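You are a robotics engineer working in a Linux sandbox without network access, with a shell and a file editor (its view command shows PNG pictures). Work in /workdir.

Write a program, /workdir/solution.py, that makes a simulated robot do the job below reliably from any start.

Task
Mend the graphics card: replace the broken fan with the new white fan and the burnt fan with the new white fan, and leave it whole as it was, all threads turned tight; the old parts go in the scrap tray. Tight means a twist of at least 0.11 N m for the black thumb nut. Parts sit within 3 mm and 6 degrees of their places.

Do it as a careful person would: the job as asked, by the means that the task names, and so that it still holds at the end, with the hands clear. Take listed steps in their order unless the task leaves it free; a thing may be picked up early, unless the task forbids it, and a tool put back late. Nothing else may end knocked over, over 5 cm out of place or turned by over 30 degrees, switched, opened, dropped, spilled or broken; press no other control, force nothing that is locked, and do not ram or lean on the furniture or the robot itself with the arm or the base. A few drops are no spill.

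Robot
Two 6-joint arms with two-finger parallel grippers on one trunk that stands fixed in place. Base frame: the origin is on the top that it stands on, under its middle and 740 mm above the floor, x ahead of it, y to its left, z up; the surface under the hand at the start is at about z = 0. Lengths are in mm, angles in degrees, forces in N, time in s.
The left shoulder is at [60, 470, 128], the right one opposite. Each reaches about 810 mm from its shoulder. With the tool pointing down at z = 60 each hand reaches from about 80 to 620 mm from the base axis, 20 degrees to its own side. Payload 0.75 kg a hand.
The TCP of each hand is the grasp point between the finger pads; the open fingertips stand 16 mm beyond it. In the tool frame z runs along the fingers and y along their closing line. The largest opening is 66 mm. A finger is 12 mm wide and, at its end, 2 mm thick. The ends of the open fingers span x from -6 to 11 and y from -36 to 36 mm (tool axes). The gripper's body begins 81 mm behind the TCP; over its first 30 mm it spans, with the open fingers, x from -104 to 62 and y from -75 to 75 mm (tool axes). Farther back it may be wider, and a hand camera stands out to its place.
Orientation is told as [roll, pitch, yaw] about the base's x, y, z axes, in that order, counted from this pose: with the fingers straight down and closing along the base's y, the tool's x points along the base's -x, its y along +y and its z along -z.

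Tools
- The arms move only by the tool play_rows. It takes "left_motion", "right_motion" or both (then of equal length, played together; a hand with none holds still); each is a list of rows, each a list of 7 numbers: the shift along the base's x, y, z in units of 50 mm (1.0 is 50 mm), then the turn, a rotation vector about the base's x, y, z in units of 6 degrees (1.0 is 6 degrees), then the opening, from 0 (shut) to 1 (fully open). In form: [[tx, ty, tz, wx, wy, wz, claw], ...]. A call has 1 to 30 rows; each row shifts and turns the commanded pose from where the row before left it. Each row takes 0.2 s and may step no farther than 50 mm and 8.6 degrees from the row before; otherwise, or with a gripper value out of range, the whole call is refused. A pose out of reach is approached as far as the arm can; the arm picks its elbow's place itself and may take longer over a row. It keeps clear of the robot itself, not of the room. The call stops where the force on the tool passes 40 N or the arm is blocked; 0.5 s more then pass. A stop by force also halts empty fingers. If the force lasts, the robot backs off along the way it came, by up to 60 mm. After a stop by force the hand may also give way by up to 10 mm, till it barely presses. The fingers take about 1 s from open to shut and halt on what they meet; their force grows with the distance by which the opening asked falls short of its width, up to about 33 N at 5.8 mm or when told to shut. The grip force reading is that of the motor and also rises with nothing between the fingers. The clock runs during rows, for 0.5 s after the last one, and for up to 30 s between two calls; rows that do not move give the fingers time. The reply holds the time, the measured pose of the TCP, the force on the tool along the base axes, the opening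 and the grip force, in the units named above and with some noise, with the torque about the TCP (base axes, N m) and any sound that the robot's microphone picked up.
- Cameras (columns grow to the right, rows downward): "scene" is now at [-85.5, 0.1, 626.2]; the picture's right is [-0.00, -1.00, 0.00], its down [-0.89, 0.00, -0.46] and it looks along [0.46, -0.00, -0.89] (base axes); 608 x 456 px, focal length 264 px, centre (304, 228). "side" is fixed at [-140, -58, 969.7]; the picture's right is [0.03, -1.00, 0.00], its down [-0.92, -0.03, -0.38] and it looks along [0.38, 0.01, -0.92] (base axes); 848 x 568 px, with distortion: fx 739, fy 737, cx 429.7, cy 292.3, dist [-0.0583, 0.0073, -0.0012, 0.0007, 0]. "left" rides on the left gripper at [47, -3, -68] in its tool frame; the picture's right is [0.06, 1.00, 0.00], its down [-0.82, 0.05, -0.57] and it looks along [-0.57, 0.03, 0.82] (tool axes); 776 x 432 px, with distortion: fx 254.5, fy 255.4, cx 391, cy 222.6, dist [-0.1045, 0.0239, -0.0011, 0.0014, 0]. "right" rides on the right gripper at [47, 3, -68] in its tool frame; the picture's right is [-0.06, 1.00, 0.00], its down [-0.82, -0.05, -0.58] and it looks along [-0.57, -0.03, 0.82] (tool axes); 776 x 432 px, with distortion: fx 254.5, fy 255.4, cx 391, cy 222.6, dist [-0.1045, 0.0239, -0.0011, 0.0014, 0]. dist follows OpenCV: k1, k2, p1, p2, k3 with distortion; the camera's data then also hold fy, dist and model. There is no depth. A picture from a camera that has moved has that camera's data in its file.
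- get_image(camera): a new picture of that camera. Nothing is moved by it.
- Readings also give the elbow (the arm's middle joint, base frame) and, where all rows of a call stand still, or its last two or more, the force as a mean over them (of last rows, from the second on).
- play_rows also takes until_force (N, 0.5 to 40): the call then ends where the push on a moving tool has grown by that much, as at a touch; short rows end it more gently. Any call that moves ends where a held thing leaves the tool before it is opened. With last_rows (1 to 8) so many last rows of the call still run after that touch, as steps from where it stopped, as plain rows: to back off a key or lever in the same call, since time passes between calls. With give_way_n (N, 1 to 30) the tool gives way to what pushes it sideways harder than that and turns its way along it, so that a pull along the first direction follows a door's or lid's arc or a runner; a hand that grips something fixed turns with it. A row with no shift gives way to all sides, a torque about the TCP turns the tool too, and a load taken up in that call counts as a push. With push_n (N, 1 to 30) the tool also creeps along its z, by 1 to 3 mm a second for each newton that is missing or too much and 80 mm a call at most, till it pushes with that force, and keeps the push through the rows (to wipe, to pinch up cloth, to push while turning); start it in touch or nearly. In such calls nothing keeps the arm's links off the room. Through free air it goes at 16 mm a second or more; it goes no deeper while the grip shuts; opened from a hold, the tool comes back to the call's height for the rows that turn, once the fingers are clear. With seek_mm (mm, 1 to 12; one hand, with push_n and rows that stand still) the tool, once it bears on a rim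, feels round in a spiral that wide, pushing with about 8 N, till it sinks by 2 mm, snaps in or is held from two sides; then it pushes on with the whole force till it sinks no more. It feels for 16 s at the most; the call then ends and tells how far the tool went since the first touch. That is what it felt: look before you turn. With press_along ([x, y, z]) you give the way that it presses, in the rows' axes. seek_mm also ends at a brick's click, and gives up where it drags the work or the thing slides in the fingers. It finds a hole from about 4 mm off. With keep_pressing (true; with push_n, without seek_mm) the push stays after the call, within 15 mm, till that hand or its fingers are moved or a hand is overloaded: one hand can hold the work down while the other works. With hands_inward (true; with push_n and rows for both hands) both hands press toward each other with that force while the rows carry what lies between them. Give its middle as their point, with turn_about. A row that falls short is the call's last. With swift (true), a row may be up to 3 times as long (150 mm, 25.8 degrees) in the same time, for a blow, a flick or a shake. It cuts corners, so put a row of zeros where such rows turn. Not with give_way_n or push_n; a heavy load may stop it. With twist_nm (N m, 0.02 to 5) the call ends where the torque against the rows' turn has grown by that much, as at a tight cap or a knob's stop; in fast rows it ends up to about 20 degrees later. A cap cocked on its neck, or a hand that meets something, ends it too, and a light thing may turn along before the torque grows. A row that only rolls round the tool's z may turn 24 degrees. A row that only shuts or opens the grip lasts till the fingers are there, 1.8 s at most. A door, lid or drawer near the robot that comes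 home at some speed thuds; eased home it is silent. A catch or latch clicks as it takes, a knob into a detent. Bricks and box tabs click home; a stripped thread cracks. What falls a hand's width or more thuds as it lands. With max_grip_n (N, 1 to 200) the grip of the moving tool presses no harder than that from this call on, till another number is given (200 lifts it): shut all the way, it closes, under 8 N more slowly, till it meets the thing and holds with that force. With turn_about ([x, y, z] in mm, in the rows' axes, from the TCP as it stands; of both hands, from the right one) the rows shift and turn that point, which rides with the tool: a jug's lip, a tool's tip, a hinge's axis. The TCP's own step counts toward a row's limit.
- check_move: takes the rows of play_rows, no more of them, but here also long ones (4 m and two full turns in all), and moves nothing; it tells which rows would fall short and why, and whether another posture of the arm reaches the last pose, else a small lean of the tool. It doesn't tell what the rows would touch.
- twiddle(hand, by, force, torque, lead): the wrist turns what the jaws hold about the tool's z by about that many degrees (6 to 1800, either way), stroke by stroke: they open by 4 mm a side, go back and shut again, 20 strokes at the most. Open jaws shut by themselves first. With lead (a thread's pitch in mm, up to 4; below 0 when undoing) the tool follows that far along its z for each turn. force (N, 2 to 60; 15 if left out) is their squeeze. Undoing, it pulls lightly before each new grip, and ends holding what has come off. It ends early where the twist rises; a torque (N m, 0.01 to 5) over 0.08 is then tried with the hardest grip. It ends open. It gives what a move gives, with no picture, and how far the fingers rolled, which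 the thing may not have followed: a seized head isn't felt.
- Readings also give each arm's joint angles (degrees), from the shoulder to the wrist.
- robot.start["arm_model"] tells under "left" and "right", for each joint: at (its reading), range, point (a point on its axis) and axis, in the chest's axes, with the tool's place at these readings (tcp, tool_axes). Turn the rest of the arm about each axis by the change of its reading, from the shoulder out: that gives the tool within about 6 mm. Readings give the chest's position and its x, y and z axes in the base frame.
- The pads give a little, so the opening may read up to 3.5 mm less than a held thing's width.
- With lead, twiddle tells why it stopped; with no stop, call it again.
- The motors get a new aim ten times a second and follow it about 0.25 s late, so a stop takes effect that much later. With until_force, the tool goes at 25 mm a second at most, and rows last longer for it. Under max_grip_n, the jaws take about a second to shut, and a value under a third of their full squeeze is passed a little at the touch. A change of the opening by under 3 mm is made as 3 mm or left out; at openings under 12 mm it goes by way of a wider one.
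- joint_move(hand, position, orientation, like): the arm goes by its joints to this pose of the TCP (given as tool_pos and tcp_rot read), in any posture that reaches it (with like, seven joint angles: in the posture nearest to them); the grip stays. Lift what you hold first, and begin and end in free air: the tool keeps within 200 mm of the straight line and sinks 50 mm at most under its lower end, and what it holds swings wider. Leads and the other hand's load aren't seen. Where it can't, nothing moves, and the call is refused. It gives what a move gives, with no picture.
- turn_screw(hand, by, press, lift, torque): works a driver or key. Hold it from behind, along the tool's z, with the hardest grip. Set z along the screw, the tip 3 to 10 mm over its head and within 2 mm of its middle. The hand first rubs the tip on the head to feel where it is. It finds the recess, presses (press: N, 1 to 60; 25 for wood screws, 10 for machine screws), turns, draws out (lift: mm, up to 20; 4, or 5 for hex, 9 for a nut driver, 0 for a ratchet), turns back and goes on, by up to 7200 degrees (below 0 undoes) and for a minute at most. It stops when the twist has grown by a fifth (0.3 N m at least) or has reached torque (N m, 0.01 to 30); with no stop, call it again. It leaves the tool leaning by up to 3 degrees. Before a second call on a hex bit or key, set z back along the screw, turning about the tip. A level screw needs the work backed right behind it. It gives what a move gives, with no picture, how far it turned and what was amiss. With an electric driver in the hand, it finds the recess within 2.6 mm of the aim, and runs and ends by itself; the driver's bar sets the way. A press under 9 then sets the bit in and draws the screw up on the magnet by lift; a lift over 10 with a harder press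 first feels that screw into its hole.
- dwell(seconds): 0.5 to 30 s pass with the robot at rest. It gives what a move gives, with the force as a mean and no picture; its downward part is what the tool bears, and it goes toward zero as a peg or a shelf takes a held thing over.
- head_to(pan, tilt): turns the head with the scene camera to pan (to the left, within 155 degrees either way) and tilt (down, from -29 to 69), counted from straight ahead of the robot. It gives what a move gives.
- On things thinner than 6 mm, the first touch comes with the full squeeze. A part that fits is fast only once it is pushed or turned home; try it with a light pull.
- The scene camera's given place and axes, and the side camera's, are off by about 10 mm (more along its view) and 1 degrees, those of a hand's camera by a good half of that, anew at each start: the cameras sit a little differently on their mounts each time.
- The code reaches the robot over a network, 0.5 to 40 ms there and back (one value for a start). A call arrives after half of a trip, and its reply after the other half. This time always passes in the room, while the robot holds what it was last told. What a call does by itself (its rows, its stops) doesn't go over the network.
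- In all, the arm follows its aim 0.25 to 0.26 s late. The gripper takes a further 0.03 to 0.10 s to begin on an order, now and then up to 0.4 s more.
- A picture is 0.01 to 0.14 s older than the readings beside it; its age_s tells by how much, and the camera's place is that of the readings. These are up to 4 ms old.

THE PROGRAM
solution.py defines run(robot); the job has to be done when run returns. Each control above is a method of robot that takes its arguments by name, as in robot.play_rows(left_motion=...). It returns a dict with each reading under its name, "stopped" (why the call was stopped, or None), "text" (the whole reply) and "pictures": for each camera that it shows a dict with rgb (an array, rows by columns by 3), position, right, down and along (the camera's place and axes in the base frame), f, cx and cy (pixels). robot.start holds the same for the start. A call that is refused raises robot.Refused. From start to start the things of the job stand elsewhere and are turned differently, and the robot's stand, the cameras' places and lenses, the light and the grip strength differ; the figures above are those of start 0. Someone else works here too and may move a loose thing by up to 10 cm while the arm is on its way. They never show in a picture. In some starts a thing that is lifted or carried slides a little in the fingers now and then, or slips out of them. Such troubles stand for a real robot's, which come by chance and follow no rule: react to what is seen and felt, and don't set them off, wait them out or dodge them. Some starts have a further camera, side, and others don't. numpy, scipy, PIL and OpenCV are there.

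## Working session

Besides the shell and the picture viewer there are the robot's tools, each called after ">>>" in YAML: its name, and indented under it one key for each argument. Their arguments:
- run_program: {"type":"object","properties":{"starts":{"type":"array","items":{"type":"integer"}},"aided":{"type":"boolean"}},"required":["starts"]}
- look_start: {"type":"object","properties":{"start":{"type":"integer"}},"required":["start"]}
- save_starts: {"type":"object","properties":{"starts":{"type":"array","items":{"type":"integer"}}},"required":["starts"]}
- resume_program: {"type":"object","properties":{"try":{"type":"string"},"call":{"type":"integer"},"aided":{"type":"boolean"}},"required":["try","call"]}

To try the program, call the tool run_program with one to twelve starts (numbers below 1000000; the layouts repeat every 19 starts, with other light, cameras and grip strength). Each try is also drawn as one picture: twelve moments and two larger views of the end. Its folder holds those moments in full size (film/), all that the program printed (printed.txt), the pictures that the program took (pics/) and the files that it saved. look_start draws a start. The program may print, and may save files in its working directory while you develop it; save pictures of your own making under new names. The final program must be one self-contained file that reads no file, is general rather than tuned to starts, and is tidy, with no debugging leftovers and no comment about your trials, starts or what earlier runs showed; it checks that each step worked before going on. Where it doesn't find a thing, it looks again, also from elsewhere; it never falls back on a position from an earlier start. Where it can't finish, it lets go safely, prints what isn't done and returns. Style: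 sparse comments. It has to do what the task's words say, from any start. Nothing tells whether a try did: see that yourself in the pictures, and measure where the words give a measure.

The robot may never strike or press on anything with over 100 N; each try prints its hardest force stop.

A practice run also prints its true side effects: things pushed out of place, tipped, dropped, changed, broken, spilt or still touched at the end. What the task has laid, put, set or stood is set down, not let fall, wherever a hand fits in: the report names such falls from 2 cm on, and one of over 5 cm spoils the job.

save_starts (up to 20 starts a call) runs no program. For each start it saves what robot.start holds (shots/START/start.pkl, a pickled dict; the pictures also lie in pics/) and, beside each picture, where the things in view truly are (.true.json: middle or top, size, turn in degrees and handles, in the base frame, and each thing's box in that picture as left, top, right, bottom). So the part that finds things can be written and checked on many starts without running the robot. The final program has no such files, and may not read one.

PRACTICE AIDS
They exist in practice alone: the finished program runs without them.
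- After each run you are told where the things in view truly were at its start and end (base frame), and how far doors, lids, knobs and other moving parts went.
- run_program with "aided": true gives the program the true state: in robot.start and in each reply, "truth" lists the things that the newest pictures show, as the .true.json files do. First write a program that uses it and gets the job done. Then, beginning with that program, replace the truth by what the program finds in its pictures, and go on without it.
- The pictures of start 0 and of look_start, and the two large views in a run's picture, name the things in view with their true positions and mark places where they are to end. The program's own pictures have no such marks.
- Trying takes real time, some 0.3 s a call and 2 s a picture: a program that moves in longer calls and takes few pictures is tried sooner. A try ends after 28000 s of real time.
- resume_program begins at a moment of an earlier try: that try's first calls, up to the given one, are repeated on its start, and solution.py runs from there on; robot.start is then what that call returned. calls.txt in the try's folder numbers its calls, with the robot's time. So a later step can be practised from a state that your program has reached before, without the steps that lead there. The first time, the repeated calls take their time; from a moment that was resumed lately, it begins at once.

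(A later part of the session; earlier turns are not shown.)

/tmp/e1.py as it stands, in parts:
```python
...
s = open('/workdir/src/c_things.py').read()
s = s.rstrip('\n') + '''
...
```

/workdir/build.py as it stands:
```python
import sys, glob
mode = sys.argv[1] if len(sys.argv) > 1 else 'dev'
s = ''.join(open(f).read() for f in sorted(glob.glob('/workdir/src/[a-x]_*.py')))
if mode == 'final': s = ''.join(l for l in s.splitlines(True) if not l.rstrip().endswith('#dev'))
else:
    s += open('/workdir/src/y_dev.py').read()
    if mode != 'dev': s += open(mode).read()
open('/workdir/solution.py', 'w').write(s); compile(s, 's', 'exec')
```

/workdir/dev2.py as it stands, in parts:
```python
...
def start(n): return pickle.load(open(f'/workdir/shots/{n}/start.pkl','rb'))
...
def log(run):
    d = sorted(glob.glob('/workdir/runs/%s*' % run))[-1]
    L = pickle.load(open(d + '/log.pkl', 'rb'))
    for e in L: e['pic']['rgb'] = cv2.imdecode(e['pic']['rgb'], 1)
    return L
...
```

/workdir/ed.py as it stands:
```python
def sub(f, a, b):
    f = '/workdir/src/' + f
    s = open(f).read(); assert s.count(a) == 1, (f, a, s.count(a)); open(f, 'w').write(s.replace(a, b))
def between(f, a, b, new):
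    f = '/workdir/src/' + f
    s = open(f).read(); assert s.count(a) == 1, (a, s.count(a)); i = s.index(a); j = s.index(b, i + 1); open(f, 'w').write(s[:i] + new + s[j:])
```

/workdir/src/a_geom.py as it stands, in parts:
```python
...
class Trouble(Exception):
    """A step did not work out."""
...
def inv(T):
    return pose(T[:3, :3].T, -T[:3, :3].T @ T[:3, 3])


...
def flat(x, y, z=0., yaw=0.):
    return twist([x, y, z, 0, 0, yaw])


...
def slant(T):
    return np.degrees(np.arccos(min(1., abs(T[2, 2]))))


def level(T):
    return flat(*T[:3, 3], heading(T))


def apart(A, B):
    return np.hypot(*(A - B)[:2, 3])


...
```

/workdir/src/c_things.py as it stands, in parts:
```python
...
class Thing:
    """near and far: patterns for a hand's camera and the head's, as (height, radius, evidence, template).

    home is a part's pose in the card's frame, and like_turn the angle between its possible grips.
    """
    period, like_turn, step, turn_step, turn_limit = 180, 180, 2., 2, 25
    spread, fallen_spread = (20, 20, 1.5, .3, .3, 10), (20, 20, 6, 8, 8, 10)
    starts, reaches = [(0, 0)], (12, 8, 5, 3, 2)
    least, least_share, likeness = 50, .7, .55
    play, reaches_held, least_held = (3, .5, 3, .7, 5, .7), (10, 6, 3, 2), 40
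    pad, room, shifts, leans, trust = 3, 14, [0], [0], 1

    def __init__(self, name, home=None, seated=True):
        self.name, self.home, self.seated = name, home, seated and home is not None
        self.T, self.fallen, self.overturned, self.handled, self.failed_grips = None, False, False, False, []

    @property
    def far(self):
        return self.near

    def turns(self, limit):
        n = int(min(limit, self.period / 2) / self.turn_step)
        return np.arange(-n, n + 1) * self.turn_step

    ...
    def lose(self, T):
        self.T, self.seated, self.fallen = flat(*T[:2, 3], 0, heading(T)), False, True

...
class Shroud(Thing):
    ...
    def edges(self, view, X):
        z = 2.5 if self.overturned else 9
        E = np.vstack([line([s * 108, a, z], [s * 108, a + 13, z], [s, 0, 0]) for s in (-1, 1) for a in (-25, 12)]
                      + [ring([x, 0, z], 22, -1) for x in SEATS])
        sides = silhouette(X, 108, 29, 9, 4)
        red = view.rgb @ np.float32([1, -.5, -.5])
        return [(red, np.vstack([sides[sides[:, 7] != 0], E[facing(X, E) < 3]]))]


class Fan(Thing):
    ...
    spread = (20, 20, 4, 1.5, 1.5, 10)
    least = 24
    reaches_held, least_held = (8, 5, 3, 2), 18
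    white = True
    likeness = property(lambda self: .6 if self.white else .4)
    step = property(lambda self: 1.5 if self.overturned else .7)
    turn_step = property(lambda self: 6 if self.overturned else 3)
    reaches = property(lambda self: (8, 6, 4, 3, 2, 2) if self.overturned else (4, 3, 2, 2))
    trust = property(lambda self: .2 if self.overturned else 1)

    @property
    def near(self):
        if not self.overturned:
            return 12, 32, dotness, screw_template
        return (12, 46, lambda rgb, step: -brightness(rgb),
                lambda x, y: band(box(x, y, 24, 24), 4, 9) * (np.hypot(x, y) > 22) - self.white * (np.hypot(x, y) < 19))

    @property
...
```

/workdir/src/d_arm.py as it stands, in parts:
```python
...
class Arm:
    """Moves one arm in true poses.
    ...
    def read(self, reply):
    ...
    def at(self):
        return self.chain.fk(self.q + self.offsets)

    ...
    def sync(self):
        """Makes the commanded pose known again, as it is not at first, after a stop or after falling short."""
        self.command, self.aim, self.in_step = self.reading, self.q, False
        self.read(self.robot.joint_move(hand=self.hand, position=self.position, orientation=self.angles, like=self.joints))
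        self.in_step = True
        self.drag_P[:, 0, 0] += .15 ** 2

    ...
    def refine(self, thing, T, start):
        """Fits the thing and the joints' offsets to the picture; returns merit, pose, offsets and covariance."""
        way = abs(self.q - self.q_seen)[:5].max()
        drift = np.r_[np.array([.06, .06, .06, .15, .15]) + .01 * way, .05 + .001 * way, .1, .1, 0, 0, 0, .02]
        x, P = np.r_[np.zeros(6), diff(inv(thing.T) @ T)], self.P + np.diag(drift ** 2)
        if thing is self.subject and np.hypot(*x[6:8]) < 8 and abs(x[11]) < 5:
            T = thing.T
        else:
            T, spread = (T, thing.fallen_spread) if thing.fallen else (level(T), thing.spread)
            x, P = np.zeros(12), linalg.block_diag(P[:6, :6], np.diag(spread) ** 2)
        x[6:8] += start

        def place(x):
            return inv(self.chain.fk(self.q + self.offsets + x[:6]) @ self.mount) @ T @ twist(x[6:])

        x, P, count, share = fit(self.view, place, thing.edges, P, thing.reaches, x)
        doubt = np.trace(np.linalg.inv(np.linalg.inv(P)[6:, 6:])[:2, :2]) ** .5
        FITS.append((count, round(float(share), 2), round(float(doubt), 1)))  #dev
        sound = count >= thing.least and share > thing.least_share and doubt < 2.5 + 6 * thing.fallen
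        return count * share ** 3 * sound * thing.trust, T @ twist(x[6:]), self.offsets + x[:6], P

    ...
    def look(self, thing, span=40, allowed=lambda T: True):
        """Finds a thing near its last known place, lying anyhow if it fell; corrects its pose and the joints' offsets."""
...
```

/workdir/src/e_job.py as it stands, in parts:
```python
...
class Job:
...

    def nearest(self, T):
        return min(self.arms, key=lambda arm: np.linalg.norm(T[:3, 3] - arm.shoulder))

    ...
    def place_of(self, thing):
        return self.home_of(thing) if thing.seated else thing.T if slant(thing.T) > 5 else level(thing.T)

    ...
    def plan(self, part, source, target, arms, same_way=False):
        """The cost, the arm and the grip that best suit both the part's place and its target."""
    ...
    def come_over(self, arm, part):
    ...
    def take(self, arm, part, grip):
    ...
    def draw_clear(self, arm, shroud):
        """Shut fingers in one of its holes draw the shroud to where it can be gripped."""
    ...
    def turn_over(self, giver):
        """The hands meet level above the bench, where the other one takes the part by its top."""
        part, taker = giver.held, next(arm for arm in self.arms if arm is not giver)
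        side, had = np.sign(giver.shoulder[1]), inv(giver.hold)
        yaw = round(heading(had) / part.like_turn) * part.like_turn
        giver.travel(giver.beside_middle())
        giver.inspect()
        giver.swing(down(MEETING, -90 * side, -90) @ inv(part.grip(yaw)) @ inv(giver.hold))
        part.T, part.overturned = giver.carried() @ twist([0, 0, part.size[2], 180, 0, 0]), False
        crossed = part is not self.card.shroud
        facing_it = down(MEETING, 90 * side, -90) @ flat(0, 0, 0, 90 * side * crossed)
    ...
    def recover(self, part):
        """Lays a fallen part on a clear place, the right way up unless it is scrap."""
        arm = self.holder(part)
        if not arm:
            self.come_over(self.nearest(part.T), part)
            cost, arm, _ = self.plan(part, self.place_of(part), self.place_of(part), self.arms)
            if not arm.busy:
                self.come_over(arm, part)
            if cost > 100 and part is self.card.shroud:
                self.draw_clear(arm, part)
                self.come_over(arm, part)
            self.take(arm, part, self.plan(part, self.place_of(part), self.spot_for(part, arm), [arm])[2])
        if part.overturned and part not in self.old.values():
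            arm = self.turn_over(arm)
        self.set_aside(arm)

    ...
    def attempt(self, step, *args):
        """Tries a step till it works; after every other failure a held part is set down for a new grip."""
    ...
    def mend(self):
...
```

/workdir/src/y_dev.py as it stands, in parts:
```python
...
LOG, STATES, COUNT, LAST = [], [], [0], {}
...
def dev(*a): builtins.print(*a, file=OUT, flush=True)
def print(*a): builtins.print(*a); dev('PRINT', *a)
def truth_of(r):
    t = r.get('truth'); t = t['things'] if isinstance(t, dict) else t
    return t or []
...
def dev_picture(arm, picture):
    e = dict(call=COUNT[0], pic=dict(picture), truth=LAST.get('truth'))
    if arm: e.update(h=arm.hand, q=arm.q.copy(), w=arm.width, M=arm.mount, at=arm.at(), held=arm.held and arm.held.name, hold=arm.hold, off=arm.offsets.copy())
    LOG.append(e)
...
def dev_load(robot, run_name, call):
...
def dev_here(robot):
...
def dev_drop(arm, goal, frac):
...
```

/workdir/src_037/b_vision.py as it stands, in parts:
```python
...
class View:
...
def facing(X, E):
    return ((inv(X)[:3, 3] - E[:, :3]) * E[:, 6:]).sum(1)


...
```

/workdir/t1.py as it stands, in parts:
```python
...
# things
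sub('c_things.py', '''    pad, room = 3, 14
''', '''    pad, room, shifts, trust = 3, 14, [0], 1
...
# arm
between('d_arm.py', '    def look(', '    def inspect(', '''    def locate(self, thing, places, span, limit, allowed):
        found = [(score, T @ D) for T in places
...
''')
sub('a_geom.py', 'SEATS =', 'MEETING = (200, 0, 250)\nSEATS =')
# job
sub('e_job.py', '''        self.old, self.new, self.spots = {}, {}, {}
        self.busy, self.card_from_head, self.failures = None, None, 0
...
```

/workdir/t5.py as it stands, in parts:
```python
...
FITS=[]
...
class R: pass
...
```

View /workdir/v/a.png

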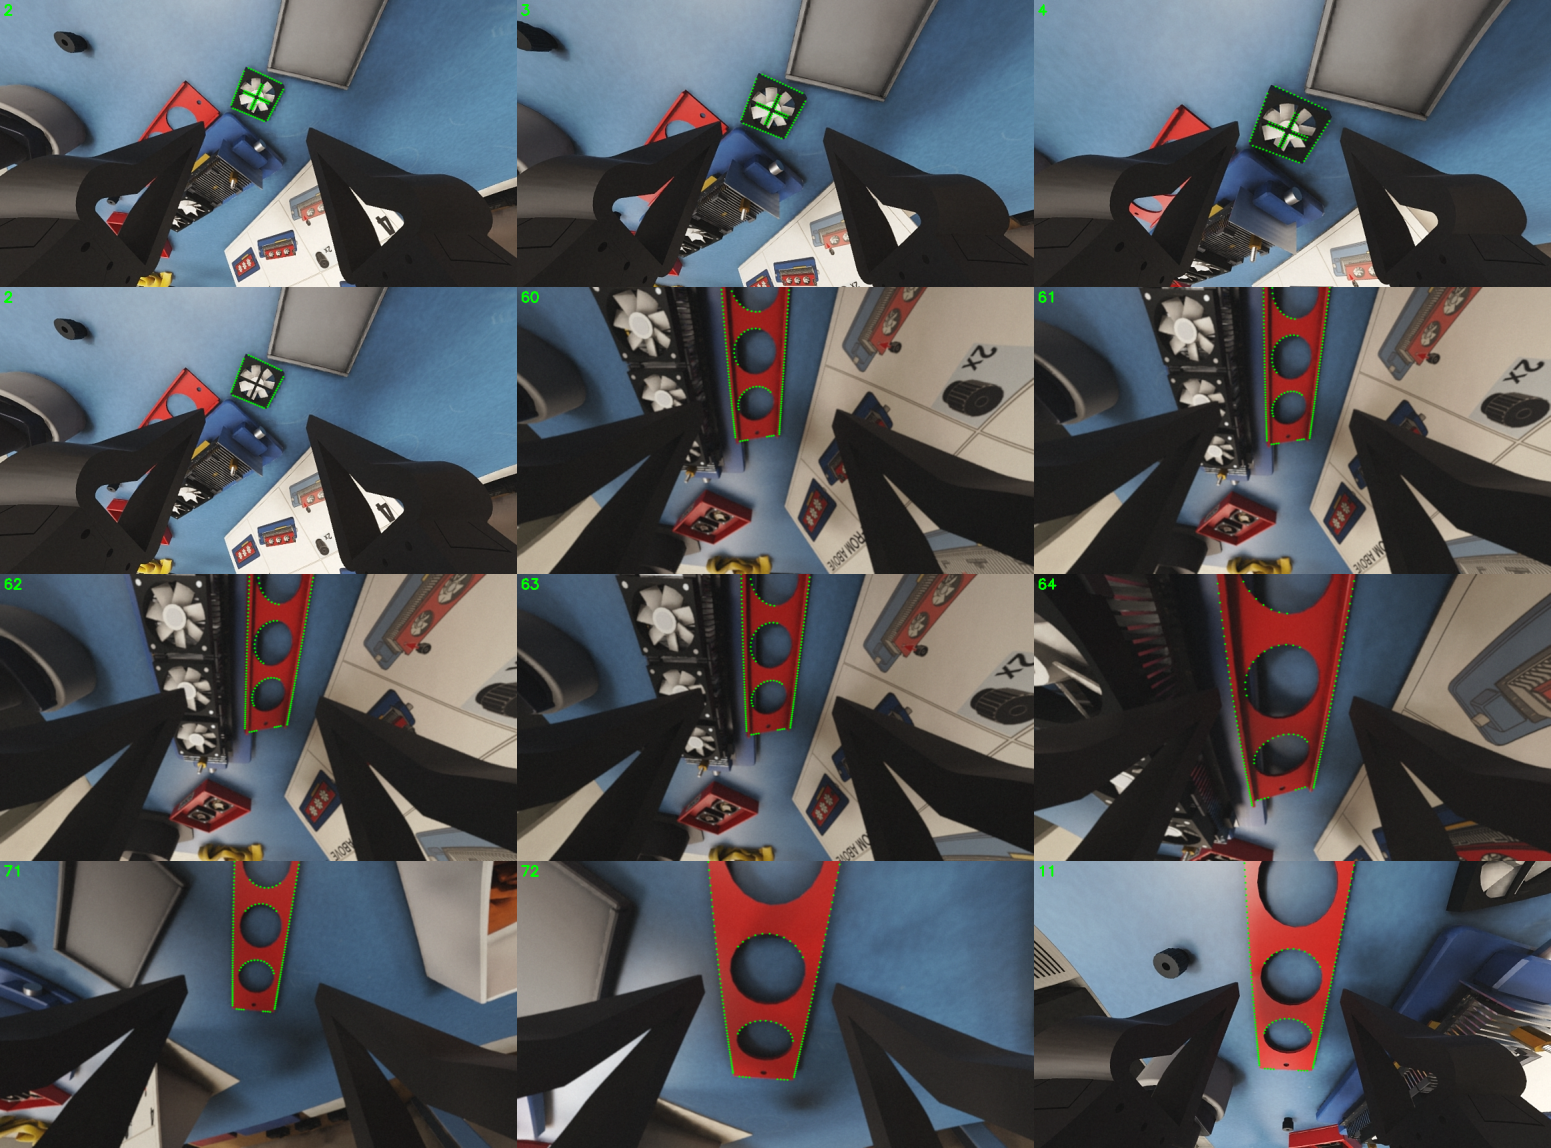

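```bash
cd /workdir && cat > t7.py <<'EOF'
exec(open('/workdir/t5.py').read().split("if __name__")[0])
def prof(L,i,T,n):
    e=L[i]; r = R(); r.start = start(n); arm = Arm(r, e['h']); arm.q = e['q']; arm.q_seen=e['q']; arm.offsets = e['off']; arm.mount = e['M']; arm.width = e['w']
    arm.P[:6,:6] = np.eye(6)*.04; arm.snap = lambda: View(e['pic']); s=Shroud('s'); s.lose(T); arm.look(s,40)
    X=arm.seen(s.T); y=np.arange(-32,32.1,1.); x=np.array([-92,-88,-84,-33,-29,-25,25,29,33,84,88,92.])
    rgb,seen=arm.view.read(X,x[:,None],y,9); red=rgb@np.float32([1,-.5,-.5])
    p=(red*seen).sum(0)/np.maximum(seen.sum(0),1)
    print(i,s.overturned,'eye',inv(X)[:3,3].round(), p[:14].round(), p[-14:].round())
dev_look=lambda *a: FITS.clear()
L=log('037_start13')
for i in (60,62,64): prof(L,i,flat(265,73,0,-80),13)
for i in (71,72): prof(L,i,flat(325,448,0,-80),13)
L=log('045'); prof(L,11,flat(120,136,0,-80),11)
print(len(L), len(log('046')))
L=log('046')
for i in range(len(L)):
    if 'h' in L[i]: prof(L,i,flat(170,65,0,-80),11)
EOF
python3 t7.py
```

```text
60 True eye [-29. -44. 185.] [-14.  -3.  35.  85. 107.  91.  55.  33.  34.  55.  85. 106. 114. 117.] [108. 103.  98.  94.  90.  91.  98. 107. 107.  88.  52.  16.  -4. -15.]
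62 True eye [-28. -87. 169.] [ 66.  95. 109.  97.  69.  50.  54.  76.  97. 110. 116. 119. 120. 121.] [ 91.  86.  81.  79.  79.  84.  92.  99.  97.  77.  43.   9. -11. -19.]
64 True eye [-38. -28.  89.] [ -3.  -3.   2.  52. 102.  97.  48.  23.  26.  39.  66.  92. 104. 109.] [101.  95.  87.  78.  77.  83.  92. 105. 111.  99.  49.  -1. -17. -21.]
71 False eye [-30.  -1. 201.] [-19. -13.   8.  50.  89. 109. 114. 115. 114. 114. 115. 115. 115. 115.] [118. 118. 119. 119. 119. 119. 120. 119. 114.  97.  57.  16.  -6. -13.]
72 False eye [-40.   5. 102.] [-23. -22.  -9.  54. 114. 126. 126. 126. 126. 126. 127. 126. 127. 127.] [128. 128. 128. 127. 128. 128. 128. 129. 128. 119.  60.  -0. -12. -14.]
11 False eye [-53.  -1. 121.] [-33. -32. -19.  55. 129. 141. 141. 141. 140. 139. 138. 137. 137. 137.] [156. 157. 158. 158. 158. 158. 158. 158. 157. 144.  65. -12. -30. -35.]
12 5
1 False eye [-218.  -19.  323.] [-31. -21.   5.  47.  88. 112. 114. 107. 103. 109. 119. 129. 135. 138.] [144. 143. 143. 142. 142. 143. 144. 142. 129. 104.  68.  32.   6. -12.]
2 False eye [-204.  -16.  213.] [-34. -31.  -8.  56. 120. 135. 110.  79.  73.  96. 128. 144. 148. 149.] [155. 154. 153. 151. 149. 150. 153. 159. 157. 134.  81.  27.  -1. -10.]
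3 False eye [-197.   69.  170.] [-40. -40. -39. -39. -39. -39. -38. -38. -38. -38. -38. -38. -38. -38.] [130. 131. 133. 138. 141. 143. 146. 148. 150. 150. 152. 152. 153. 152.]
4 False eye [-198.   69.  130.] [-47. -47. -47. -46. -45. -45. -46. -45. -45. -45. -45. -45. -44. -44.] [0. 0. 0. 0. 0. 0. 0. 0. 0. 0. 0. 0. 0. 0.]
```

```bash
cd /workdir && cat > /tmp/e.py <<'EOF'
exec(open('/workdir/ed.py').read())
sub('c_things.py', "    pad, room, shifts, leans, trust = 3, 14, [0], [0], 1\n", "    pad, room, shifts, leans = 3, 14, [0], [0]\n")
sub('c_things.py', "    def turns(self, limit):\n", "    def trust(self, view, X):\n        return .2 if self.overturned else 1\n\n    def turns(self, limit):\n")
sub('c_things.py', "    trust = property(lambda self: .2 if self.overturned else 1)\n", "")
sub('c_things.py', """        red = view.rgb @ np.float32([1, -.5, -.5])
        return [(red, np.vstack([sides[sides[:, 7] != 0], E[facing(X, E) < 3]]))]
""", """        return [(view.rgb @ RED, np.vstack([sides[sides[:, 7] != 0], E[facing(X, E) < 3]]))]

    def trust(self, view, X):
        \"\"\"Overturned, it shows the shaded insides of its walls as grooves.\"\"\"
        grooved = False
        for side in (-1, 1):
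            rgb, seen = view.read(X, np.array([[-90, -85, -32, -26, 26, 32, 85, 90]]).T, side * np.arange(17, 31), 9)
            red = (rgb @ RED)[seen.all(1)].sum(0)
            banks = np.minimum(np.maximum.accumulate(red), np.maximum.accumulate(red[::-1])[::-1])
            grooved |= (banks - red).max() > .06 * red.max()
        return 1 if grooved == self.overturned else .2
""")
sub('a_geom.py', "SEATS = ", "RED = np.float32([1, -.5, -.5])\nSEATS = ")
sub('d_arm.py', "return count * share ** 3 * sound * thing.trust,", "return count * share ** 3 * sound * thing.trust(self.view, place(x)),")
EOF
python3 /tmp/e.py && python3 t5.py | grep ' s$' && python3 t7.py | tail -4 | cut -c1-40
```

```text
2 True True 0.9 s
3 True True 0.8 s
4 True True 0.8 s
2 True True 1.1 s
60 True True 5.6 s
61 True True 5.7 s
62 True True 5.9 s
63 True True 5.9 s
64 True True 5.6 s
71 True False 5.6 s
72 True False 5.7 s
11 True False 5.7 s
1 True eye [-213.  -37.  324.] [-31. -18
2 True eye [-208.   -4.  214.] [-34. -32
3 False eye [-197.   69.  170.] [-40. -4
4 False eye [-198.   69.  130.] [-47. -4
```

```bash
cd /workdir && cat > exp.py <<'EOF'

def main(robot):
    job, name, args = dev_load(robot, '037_start11', 348)
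    for a in job.arms:
        a.read(robot.start); a.opening = 1.; a.busy = False; a.held = None; a.subject = None; a.sync()
    fan, shroud = job.new['broken'], job.card.shroud
    fan.lose(flat(225, 235, 0, 10)); shroud.lose(flat(165, 75, 0, -80))
    for part in (fan, shroud):
        job.attempt(job.recover, part)
        dev('RESULT', part.name, part.fallen, part.overturned, part.T[:3, 3])
    job.attempt(job.leave)
EOF
python3 build.py exp.py
```

```text
(no output)
```

>>> resume_program:
  try: "045_start11"
  call: 427
  aided: true

```text
start 11: the program ran to its end; ended at 809 s after 136 calls; force stops 0; side effects: none; picture: runs/047_start11/film.png
truly, at the start (base frame, mm): clamped graphics card middle [248.0, 30.0, 36.0], turned -101.0 degrees; white fan middle [214.0, 385.0, 10.0], turned -64.0 degrees; white fan middle [248.0, 30.0, 54.0], turned -101.0 degrees; white fan middle [251.0, 310.0, 10.0], turned -64.0 degrees; red shroud middle [248.0, 30.0, 59.0], turned -101.0 degrees; black thumb nut middle [266.0, 127.0, 72.0], turned -101.0 degrees; black thumb nut middle [230.0, -68.0, 72.0], turned -101.0 degrees; broken fan middle [259.0, 87.0, 54.0], turned -101.0 degrees; burnt fan middle [237.0, -27.0, 54.0], turned -101.0 degrees; vga scrap top [214.0, -249.0, 4.0], turned -60.0 degrees; scrap tray middle [214.0, -249.0, 14.0], turned -60.0 degrees; graphics card leaflet middle [485.0, 36.0, 133.0], turned -81.0 degrees; spares tray middle [233.0, 347.0, 6.0], turned -64.0 degrees
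truly, at the end (base frame, mm): clamped graphics card middle [248.0, 30.0, 36.0], turned -101.0 degrees; white fan middle [39.0, -136.0, 6.0], turned -179.0 degrees; white fan middle [248.0, 30.0, 54.0], turned -101.0 degrees; white fan middle [238.0, -27.0, 54.0], turned -100.0 degrees; red shroud middle [45.0, -247.0, 5.0], turned 152.0 degrees; black thumb nut middle [31.0, 146.0, 9.0], turned -60.0 degrees; black thumb nut middle [121.0, -132.0, 9.0], turned -1.0 degrees; broken fan middle [198.0, -212.0, 10.0], turned -59.0 degrees; burnt fan middle [235.0, -282.0, 10.0], turned -59.0 degrees; vga scrap top [214.0, -249.0, 4.0], turned -60.0 degrees; spares tray middle [233.0, 347.0, 6.0], turned -64.0 degrees; yellow cloth middle [293.0, -587.0, 18.0], its own corners [[178.0, -602.0, 2.0], [280.0, -582.0, 1.0], [345.0, -509.0, 6.0], [255.0, -639.0, 2.0]], 22% lying open; scrap tray middle [214.0, -249.0, 14.0], turned -60.0 degrees; orange staff t-shirt middle [327.0, 697.0, 48.0], its own corners (two of the hem, then the upper outer ends) [[336.0, 603.0, 8.0], [308.0, 707.0, 6.0], [457.0, 617.0, 16.0], [268.0, 628.0, 5.0]], the middle of its top edge [360.0, 808.0, 8.0], 12% lying open; wash basket middle [350.0, 705.0, 35.0], turned -90.0 degrees
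recover: the hand does not get to its place
```

```bash
cd /workdir && cut -c1-220 runs/047_start11/dev.txt | sed 's/  */ /g'
```

```text
STEP recover new fan t 568.9
 call 350
 look #0 left new fan OVER [(0.93, [10.0, -18.0, 0.0, -0.0]), (0.93, [10.0, -14.0, 12.0, -0.0])] [(101, 0.94, 0.5), (101, 0.94, 0.5)] off [-0. 0.1 -0.2 1.5 -1.6 0.7] T [239.2 217.4 -0.1 13.3 0.6]
 NOT SEEN look #0 left new fan [] []
 look #1 left new fan OVER [(0.91, [2.0, 1.0, 0.0, 0.0])] [(93, 0.86, 0.3)] off [-0. 0.2 -0.3 1.5 -1.6 0.7] T [239.9 217. 0.2 13.4 0.7]
 plan 2 left yaw -90 pitch 0 [-0. -3.]
 spot new fan left 47 [ 20. 228.] 80
 plan 2 left yaw -90 pitch 0 [-0. -3.]
 look #2 left new fan OVER [(0.9, [0.0, 2.0, 0.0, 0.0])] [(92, 0.85, 0.2)] off [-0.1 0.4 -0.5 1.6 -1.5 0.7] T [239.7 216.3 0.7 13.4 0.4]
 settle 2 [-0.2 0.64 -0.3 0.53 0.55 0.04]
 settle 0 [-0.04 0.26 -0.02 0.14 0.11 0.11]
 inspect new fan [0] 75 0.81 [-0.03 0.01 0.08 -0.1 0.46 0.01]
 NOT SEEN look #4 right new fan OVER [(0.85, [-6.0, -2.0, 0.0, 0.0]), (0.78, [-3.0, -3.0, -12.0, 6.0])] [(49, 0.45, 0.3), (48, 0.44, 0.3)]
 look #4 right new fan [(0.91, [-5.0, -1.0, 0.0, 0.0])] [(40, 1.0, 0.5)] off [-0.3 -0.5 -0.1 1.9 0.1 -3.3] T [196.1 -6.9 250.8 -25.4 89.6]
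 look #5 right new fan [(1.0, [-1.0, 1.0, 0.0, 0.0])] [(38, 0.95, 0.3)] off [-0.5 -0.2 -0.1 1.9 0.6 -3.3] T [195.8 -7. 251.8 -38.8 89.6]
 settle 7 [-0.4 0.05 0.8 -0.6 -0.9 -0.39]
 settle 7 [-0.1 0.07 0.53 -0.81 -0.47 -0.16]
 spot new fan right 47 [ 44. -144.] -90
 inspect new fan [0] 34 0.85 [ 0.48 -0.02 -0.62 -0.34 -0.23 0.56]
 put new fan [-0.84 3.62 -1.5 0.91 0.27 -0.26]
RESULT new fan False False [ 42.97 -140.28 0. ]
STEP recover shroud t 652.7
 call 400
 look #7 left shroud OVER [(0.92, [6.0, 2.0, 0.0, -20.0]), (0.75, [-0.0, 2.0, 12.0, -20.0])] [(180, 1.0, 0.2), (178, 1.0, 0.2)] off [-0.7 -0.5 -1. 1.4 -1.4 0.7] T [ 173.1 64.4 9.6 -100.1 1.7]
 look #7 left shroud [(0.92, [6.0, 2.0, 0.0, -20.0]), (0.75, [-0.0, 2.0, 12.0, -20.0])] [(159, 0.95, 0.3), (159, 0.95, 0.3)] off [-0.1 0.3 -0.5 1.6 -1.5 0.7] T [ 167.4 68. -1. -100.7 6.3]
 plan 0 right yaw 180 pitch 0 [-3. 0.]
 look #8 right shroud [(0.86, [6.0, -10.0, -10.0, -2.0]), (0.68, [10.0, -10.0, 2.0, -2.0])] [(136, 0.95, 0.4), (134, 0.94, 0.4)] off [ 0.1 -2.3 -0.7 1.1 1.2 -3.3] T [ 162.1 66.8 19.9 -101.3 1.4]
 look #8 right shroud OVER [(0.86, [6.0, -10.0, -10.0, -2.0]), (0.68, [10.0, -10.0, 2.0, -2.0])] [(152, 1.0, 0.3), (152, 1.0, 0.3)] off [-0.2 -0.5 -0.2 1.1 0.8 -3.3] T [ 165. 63.9 0.2 -101.5 2.7]
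 spot shroud right 18 [ 52. -248.] -30
 plan 300 right yaw 180 pitch 0 [-3. 0.]
 look #9 right shroud OVER [(0.8, [6.0, 0.0, 0.0, 0.0])] [(147, 1.0, 0.1)] off [-0.6 -0.6 -0.2 1.4 -0. -3. ] T [ 167.1 67.9 0.3 -102.2 1.8]
 settle 11 [2.07 0.48 4.93 0.87 3.35 0.03]
PRINT recover: the hand does not get to its place
STEP recover shroud t 693.9
 call 421
 look #10 left shroud OVER [(0.93, [4.0, 8.0, -0.0, 2.0])] [(159, 1.0, 0.2)] off [-0.9 -0.1 -0.9 1.4 -1.5 0.7] T [ 174.1 65. 6.1 -100. 1.1]
 plan 218 left yaw 0 pitch 15 [7. 0.]
 plan 357 left yaw 0 pitch 24 [-93. 0.]
 plan 2 left yaw 0 pitch 0 [3. 0.]
 plan 312 left yaw 0 pitch 0 [-27. 0.]
 plan 33 left yaw 0 pitch 0 [-87. 0.]
 plan 433 left yaw 0 pitch 0 [93. 0.]
 plan 2 left yaw 0 pitch 0 [3. 0.]
 plan 33 left yaw 0 pitch 0 [-87. 0.]
 plan 3 left yaw 0 pitch 0 [3. 0.]
 draw [-29.55 5.2 -0. ] [ 3. 0. 18.8 0. 180. 0. ]
 settle 1 [ 0.45 1.82 -0.73 1.24 0.61 0.43]
 look #11 left shroud [(0.93, [-0.0, 10.0, 0.0, 2.0]), (0.87, [-4.0, 10.0, 12.0, 0.0])] [(144, 0.92, 0.3), (138, 0.89, 0.4)] off [-1. -0. -0.9 1.2 -1.6 0.7] T [156.8 69.2 4.3 -98.8 8.7]
 look #11 left shroud OVER [(0.93, [-0.0, 10.0, 0.0, 2.0]), (0.87, [-4.0, 10.0, 12.0, 0.0])] [(171, 0.99, 0.3), (168, 1.0, 0.3)] off [-1.5 -0.7 -1.3 1.1 -1.3 0.6] T [159.6 67.1 12.8 -98.5 3.7]
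 plan 12 left yaw 0 pitch 0 [-27. 0.]
 look #12 left shroud OVER [(0.87, [-6.0, -0.0, 0.0, 0.0])] [(179, 0.98, 0.1)] off [-1.2 -0.8 -1.3 1.2 -1.3 0.5] T [157.7 66. 12.4 -98.8 2.2]
 settle 2 [-0.46 -0.56 -1.06 -0.12 -0.29 -0.18]
 settle 5 [ 0.14 0.12 0.08 -0.32 -0.45 0.35]
 inspect shroud [0] 155 0.93 [-0.36 -0.12 0.34 0.05 -0.14 0.16]
 look #14 right shroud OVER [(0.8, [-12.0, 12.0, -0.0, 0.0]), (0.74, [-20.0, 10.0, 12.0, 0.0])] [(108, 0.82, 0.2), (108, 0.82, 0.2)] off [-0.7 -0.2 -0.9 1.7 -0.2 -3.1] T [192.4 -11.2 233.7 78.5 87.9]
 look #14 right shroud [(0.8, [-12.0, 12.0, -0.0, 0.0]), (0.74, [-20.0, 10.0, 12.0, 0.0])] [(103, 0.84, 0.3), (102, 0.84, 0.3)] off [-0.9 -0.6 -0.4 1.9 -0.4 -3.1] T [193.4 -10. 232.3 88.5 87.6]
 FELL SHORT [ 0.51 0.51 -1.12 1.04 1.02 -0.68]
 look #15 right shroud [(0.89, [0.0, 0.0, 0.0, 0.0])] [(129, 0.89, 0.1)] off [-0.9 -0.5 -0.5 1.6 -0. -3. ] T [191.3 -10.4 231.9 88.9 87.6]
 settle 4 [ 0.54 -0.13 2.12 -0.13 1.01 -0.41]
 settle 9 [-0.26 -0.05 1.65 -1.11 0.45 -0.17]
 inspect shroud [0] 119 0.94 [-0.19 -0. -0.33 -0.18 -0.21 -0.4 ]
 put shroud [-1.2 1.46 0.57 0.48 -0.17 -0.08]
RESULT shroud False False [ 50.88 -246.36 0. ]
STEP leave t 803.0
 call 483
```

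View /workdir/runs/047_start11/film.png

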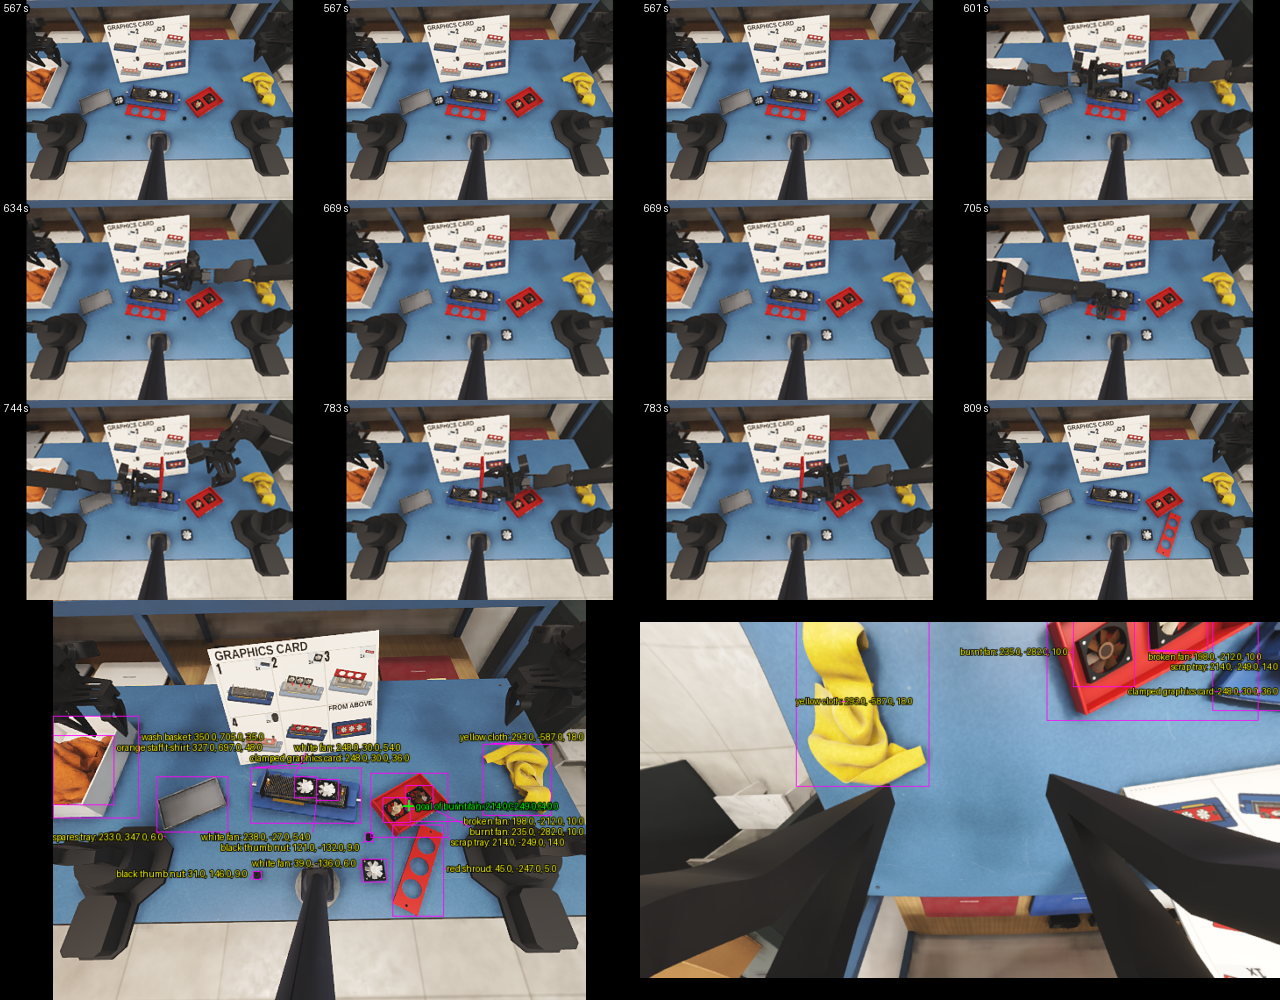

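```bash
cd /workdir && cat > /tmp/e.py <<'EOF'
exec(open('/workdir/ed.py').read())
sub('c_things.py', "(20, 20, 1.5, .3, .3, 10), (20, 20, 6, 8, 8, 10)", "(20, 20, 1.5, .3, .3, 10), (20, 20, 20, 10, 10, 10)")
sub('d_arm.py', """        if thing is self.subject and np.hypot(*x[6:8]) < 8 and abs(x[11]) < 5:
            T = thing.T
        else:
            T, spread = (T, thing.fallen_spread) if thing.fallen else (level(T), thing.spread)
""", """        propped = thing.fallen and (slant(T) > 1 or T[2, 3] > 1)
        if thing is self.subject and np.hypot(*x[6:8]) < 8 and abs(x[11]) < 5:
            T = thing.T
        else:
            T, spread = (T, thing.fallen_spread) if propped else (level(T), thing.spread)
""")
sub('d_arm.py', "        return count * share ** 3 * sound * thing.trust(self.view, place(x)), T @", "        merit = count * share ** 3 * sound * thing.trust(self.view, place(x)) * (1 - .1 * propped)\n        return merit, T @")
between('e_job.py', "            self.come_over(self.nearest(part.T), part)\n", "            self.take(arm, part, self.plan(part, self.place_of(part), self.spot_for", """            def best_of(arms):
                return self.plan(part, self.place_of(part), self.place_of(part), arms)

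            arm = self.nearest(part.T)
            self.come_over(arm, part)
            if best_of([arm])[0] > best_of(self.arms)[0] + 15:
                arm = self.other(arm)
                self.come_over(arm, part)
            if best_of([arm])[0] > 100 and part is self.card.shroud:
                self.draw_clear(arm, part)
                self.come_over(arm, part)
""")
sub('e_job.py', "    def nearest(self, T):", "    def other(self, arm):\n        return self.arms[arm is self.arms[0]]\n\n    def nearest(self, T):")
sub('e_job.py', "next(arm for arm in self.arms if arm is not giver)", "self.other(giver)")
EOF
python3 /tmp/e.py && python3 t5.py | grep -B2 ' s$' | cut -c1-170 | head -40
cat > exp_p.py <<'EOF'

CHANCE = dict(Fan=.45, Shroud=.6, Nut=.3)
def main(robot):
    rng = np.random.default_rng(int(abs(robot.start['left_tool_pos'][0]) * 10) + SEED); real = Arm.travel; state = dict(last=None, n=0)
    def travel(arm, T, opening=None):
        part = arm.held
        if part and not state.get('in') and not part.fallen and apart(arm.at(), T) > 40 and slant(arm.at()) < 50 and rng.random() < CHANCE[type(part).__name__] * (.3 if state['last'] is part else 1):
            state['in'] = True; state['last'] = part; f = rng.uniform(0, 1)
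            try: dev_drop(arm, T, f)
            finally: state['in'] = False
            r = robot.get_image(camera='scene'); dev_picture(None, r['pictures']['scene'])
            dev('DROP #%d' % (len(LOG) - 1), part.name, round(f, 2), part.T[:2, 3].round(), [(t['name'], np.round(t['centre']).tolist(), round(t['tilt'])) for t in truth_of(r) if 'centre' in t and 'tilt' in t and np.hypot(*(np.array(t['centre'][:2]) - part.T[:2, 3])) < 150 and t['name'].split()[-1] == part.name.split()[-1]])
            raise Trouble('test drop of the ' + part.name)
        return real(arm, T, opening)
    Arm.travel = travel
    job = dev_here(robot) if robot.start['time_s'] > 1 else Job(robot)
    job.mend()
SEED = 0
EOF
python3 build.py exp_p.py
```

```text
    OVER [0.98, 0.93, 0.7] [(106, 0.98, 0.4), (106, 0.98, 0.4), (106, 0.98, 0.4)] [array([239.2, 217.9,  -0.4,  13.3,   0.4])]
    UP   [] [] []
2 True True 0.8 s
    OVER [0.96, 0.88, 0.53] [(106, 0.98, 0.3), (106, 0.98, 0.3), (106, 0.98, 0.3)] [array([239.1, 217.4,   0.4,  13.3,   0.6])]
    UP   [] [] []
3 True True 0.8 s
    OVER [0.92, 0.76] [(94, 0.87, 0.2), (94, 0.87, 0.3)] [array([239.2, 217.6,   0.6,  13.3,   0.5])]
    UP   [] [] []
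4 True True 0.8 s
    OVER [0.96, 0.94, 0.76] [(60, 1.0, 0.4), (60, 1.0, 0.5), (60, 1.0, 0.5)] [array([239.3, 217.8,  -0.2,  13.3,   0.4])]
    UP   [] [] []
2 True True 1.1 s
    OVER [0.88, 0.82, 0.64] [(148, 0.99, 0.2), (147, 0.97, 0.2), (146, 0.96, 0.2)] [array([264.9,  72.6,   7.3, -80.7,  17.4])]
    UP   [0.88, 0.82, 0.64] [(138, 0.93, 0.3), (138, 0.93, 0.2), (138, 0.93, 0.3)] [array([265.1,  72.7,   4.6, -80.7,   9.5])]
60 True True 5.8 s
    OVER [0.88, 0.77, 0.56] [(152, 0.96, 0.3), (152, 0.96, 0.3), (152, 0.96, 0.2)] [array([265.6,  73.1,   4.6, -80.8,  20. ])]
    UP   [0.88, 0.77, 0.56] [(144, 0.92, 0.2), (143, 0.92, 0.2), (143, 0.92, 0.2)] [array([265.7,  73.3,   0.9, -80.7,   8.9])]
61 True True 5.9 s
    OVER [0.87, 0.8, 0.55] [(131, 0.84, 0.4), (131, 0.84, 0.4), (131, 0.83, 0.4)] [array([269.8,  76.4,   4. , -80.7,  22. ])]
    UP   [0.87, 0.8, 0.55] [(130, 0.84, 0.2), (128, 0.83, 0.2), (127, 0.82, 0.3)] [array([272. ,  76.2,  -3.1, -80.1,   0.3])]
62 True True 6.6 s
    OVER [0.88, 0.83, 0.62] [(152, 0.97, 0.2), (151, 0.97, 0.3), (151, 0.97, 0.3)] [array([268.2,  76.4,   8. , -80.1,  20.9])]
    UP   [0.88, 0.83, 0.62] [(144, 0.94, 0.4), (144, 0.94, 0.4), (143, 0.93, 0.4)] [array([267.8,  76.7,   4.2, -80. ,  10.6])]
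63 True True 7.6 s
    OVER [0.8, 0.52] [(144, 0.99, 0.1), (144, 0.99, 0.1), (144, 0.99, 0.1)] [array([262. ,  68. ,   5.6, -80.9,  20.1])]
    UP   [0.8, 0.52] [(127, 0.86, 0.1), (124, 0.85, 0.2), (123, 0.84, 0.2)] [array([261.9,  67.9,   2.3, -80.9,  11. ])]
64 True True 8.7 s
    OVER [0.91, 0.76, 0.52] [(149, 0.96, 0.2), (149, 0.96, 0.2), (148, 0.95, 0.2)] [array([325.1, 454.2,   1.2, -44.1,  10.6])]
    UP   [0.91, 0.76, 0.52] [(150, 1.0, 0.1), (150, 1.0, 0.2), (150, 1.0, 0.2)] [array([325.5, 453.4,  -0.7, -44.1,   0.1])]
71 True False 8.9 s
    OVER [0.87] [(115, 0.82, 0.2), (118, 0.79, 0.2), (114, 0.77, 0.2)] [array([323.8, 452.1,  -1.7, -44.4,   0.1])]
    UP   [0.87] [(141, 1.0, 0.1), (141, 1.0, 0.1), (141, 1.0, 0.1)] [array([322.4, 452.6,  -1.9, -44.3,   0.2])]
72 True False 10.4 s
    OVER [0.91, 0.6] [(129, 0.84, 0.2), (131, 0.82, 0.3), (131, 0.82, 0.3)] [array([120.9, 134.3,   0.1, -90.7,   0. ])]
    UP   [0.91, 0.6] [(153, 1.0, 0.1), (152, 1.0, 0.1), (152, 1.0, 0.1)] [array([120.8, 136. ,   0.1, -90.7,   0.1])]
11 True False 8.0 s
```

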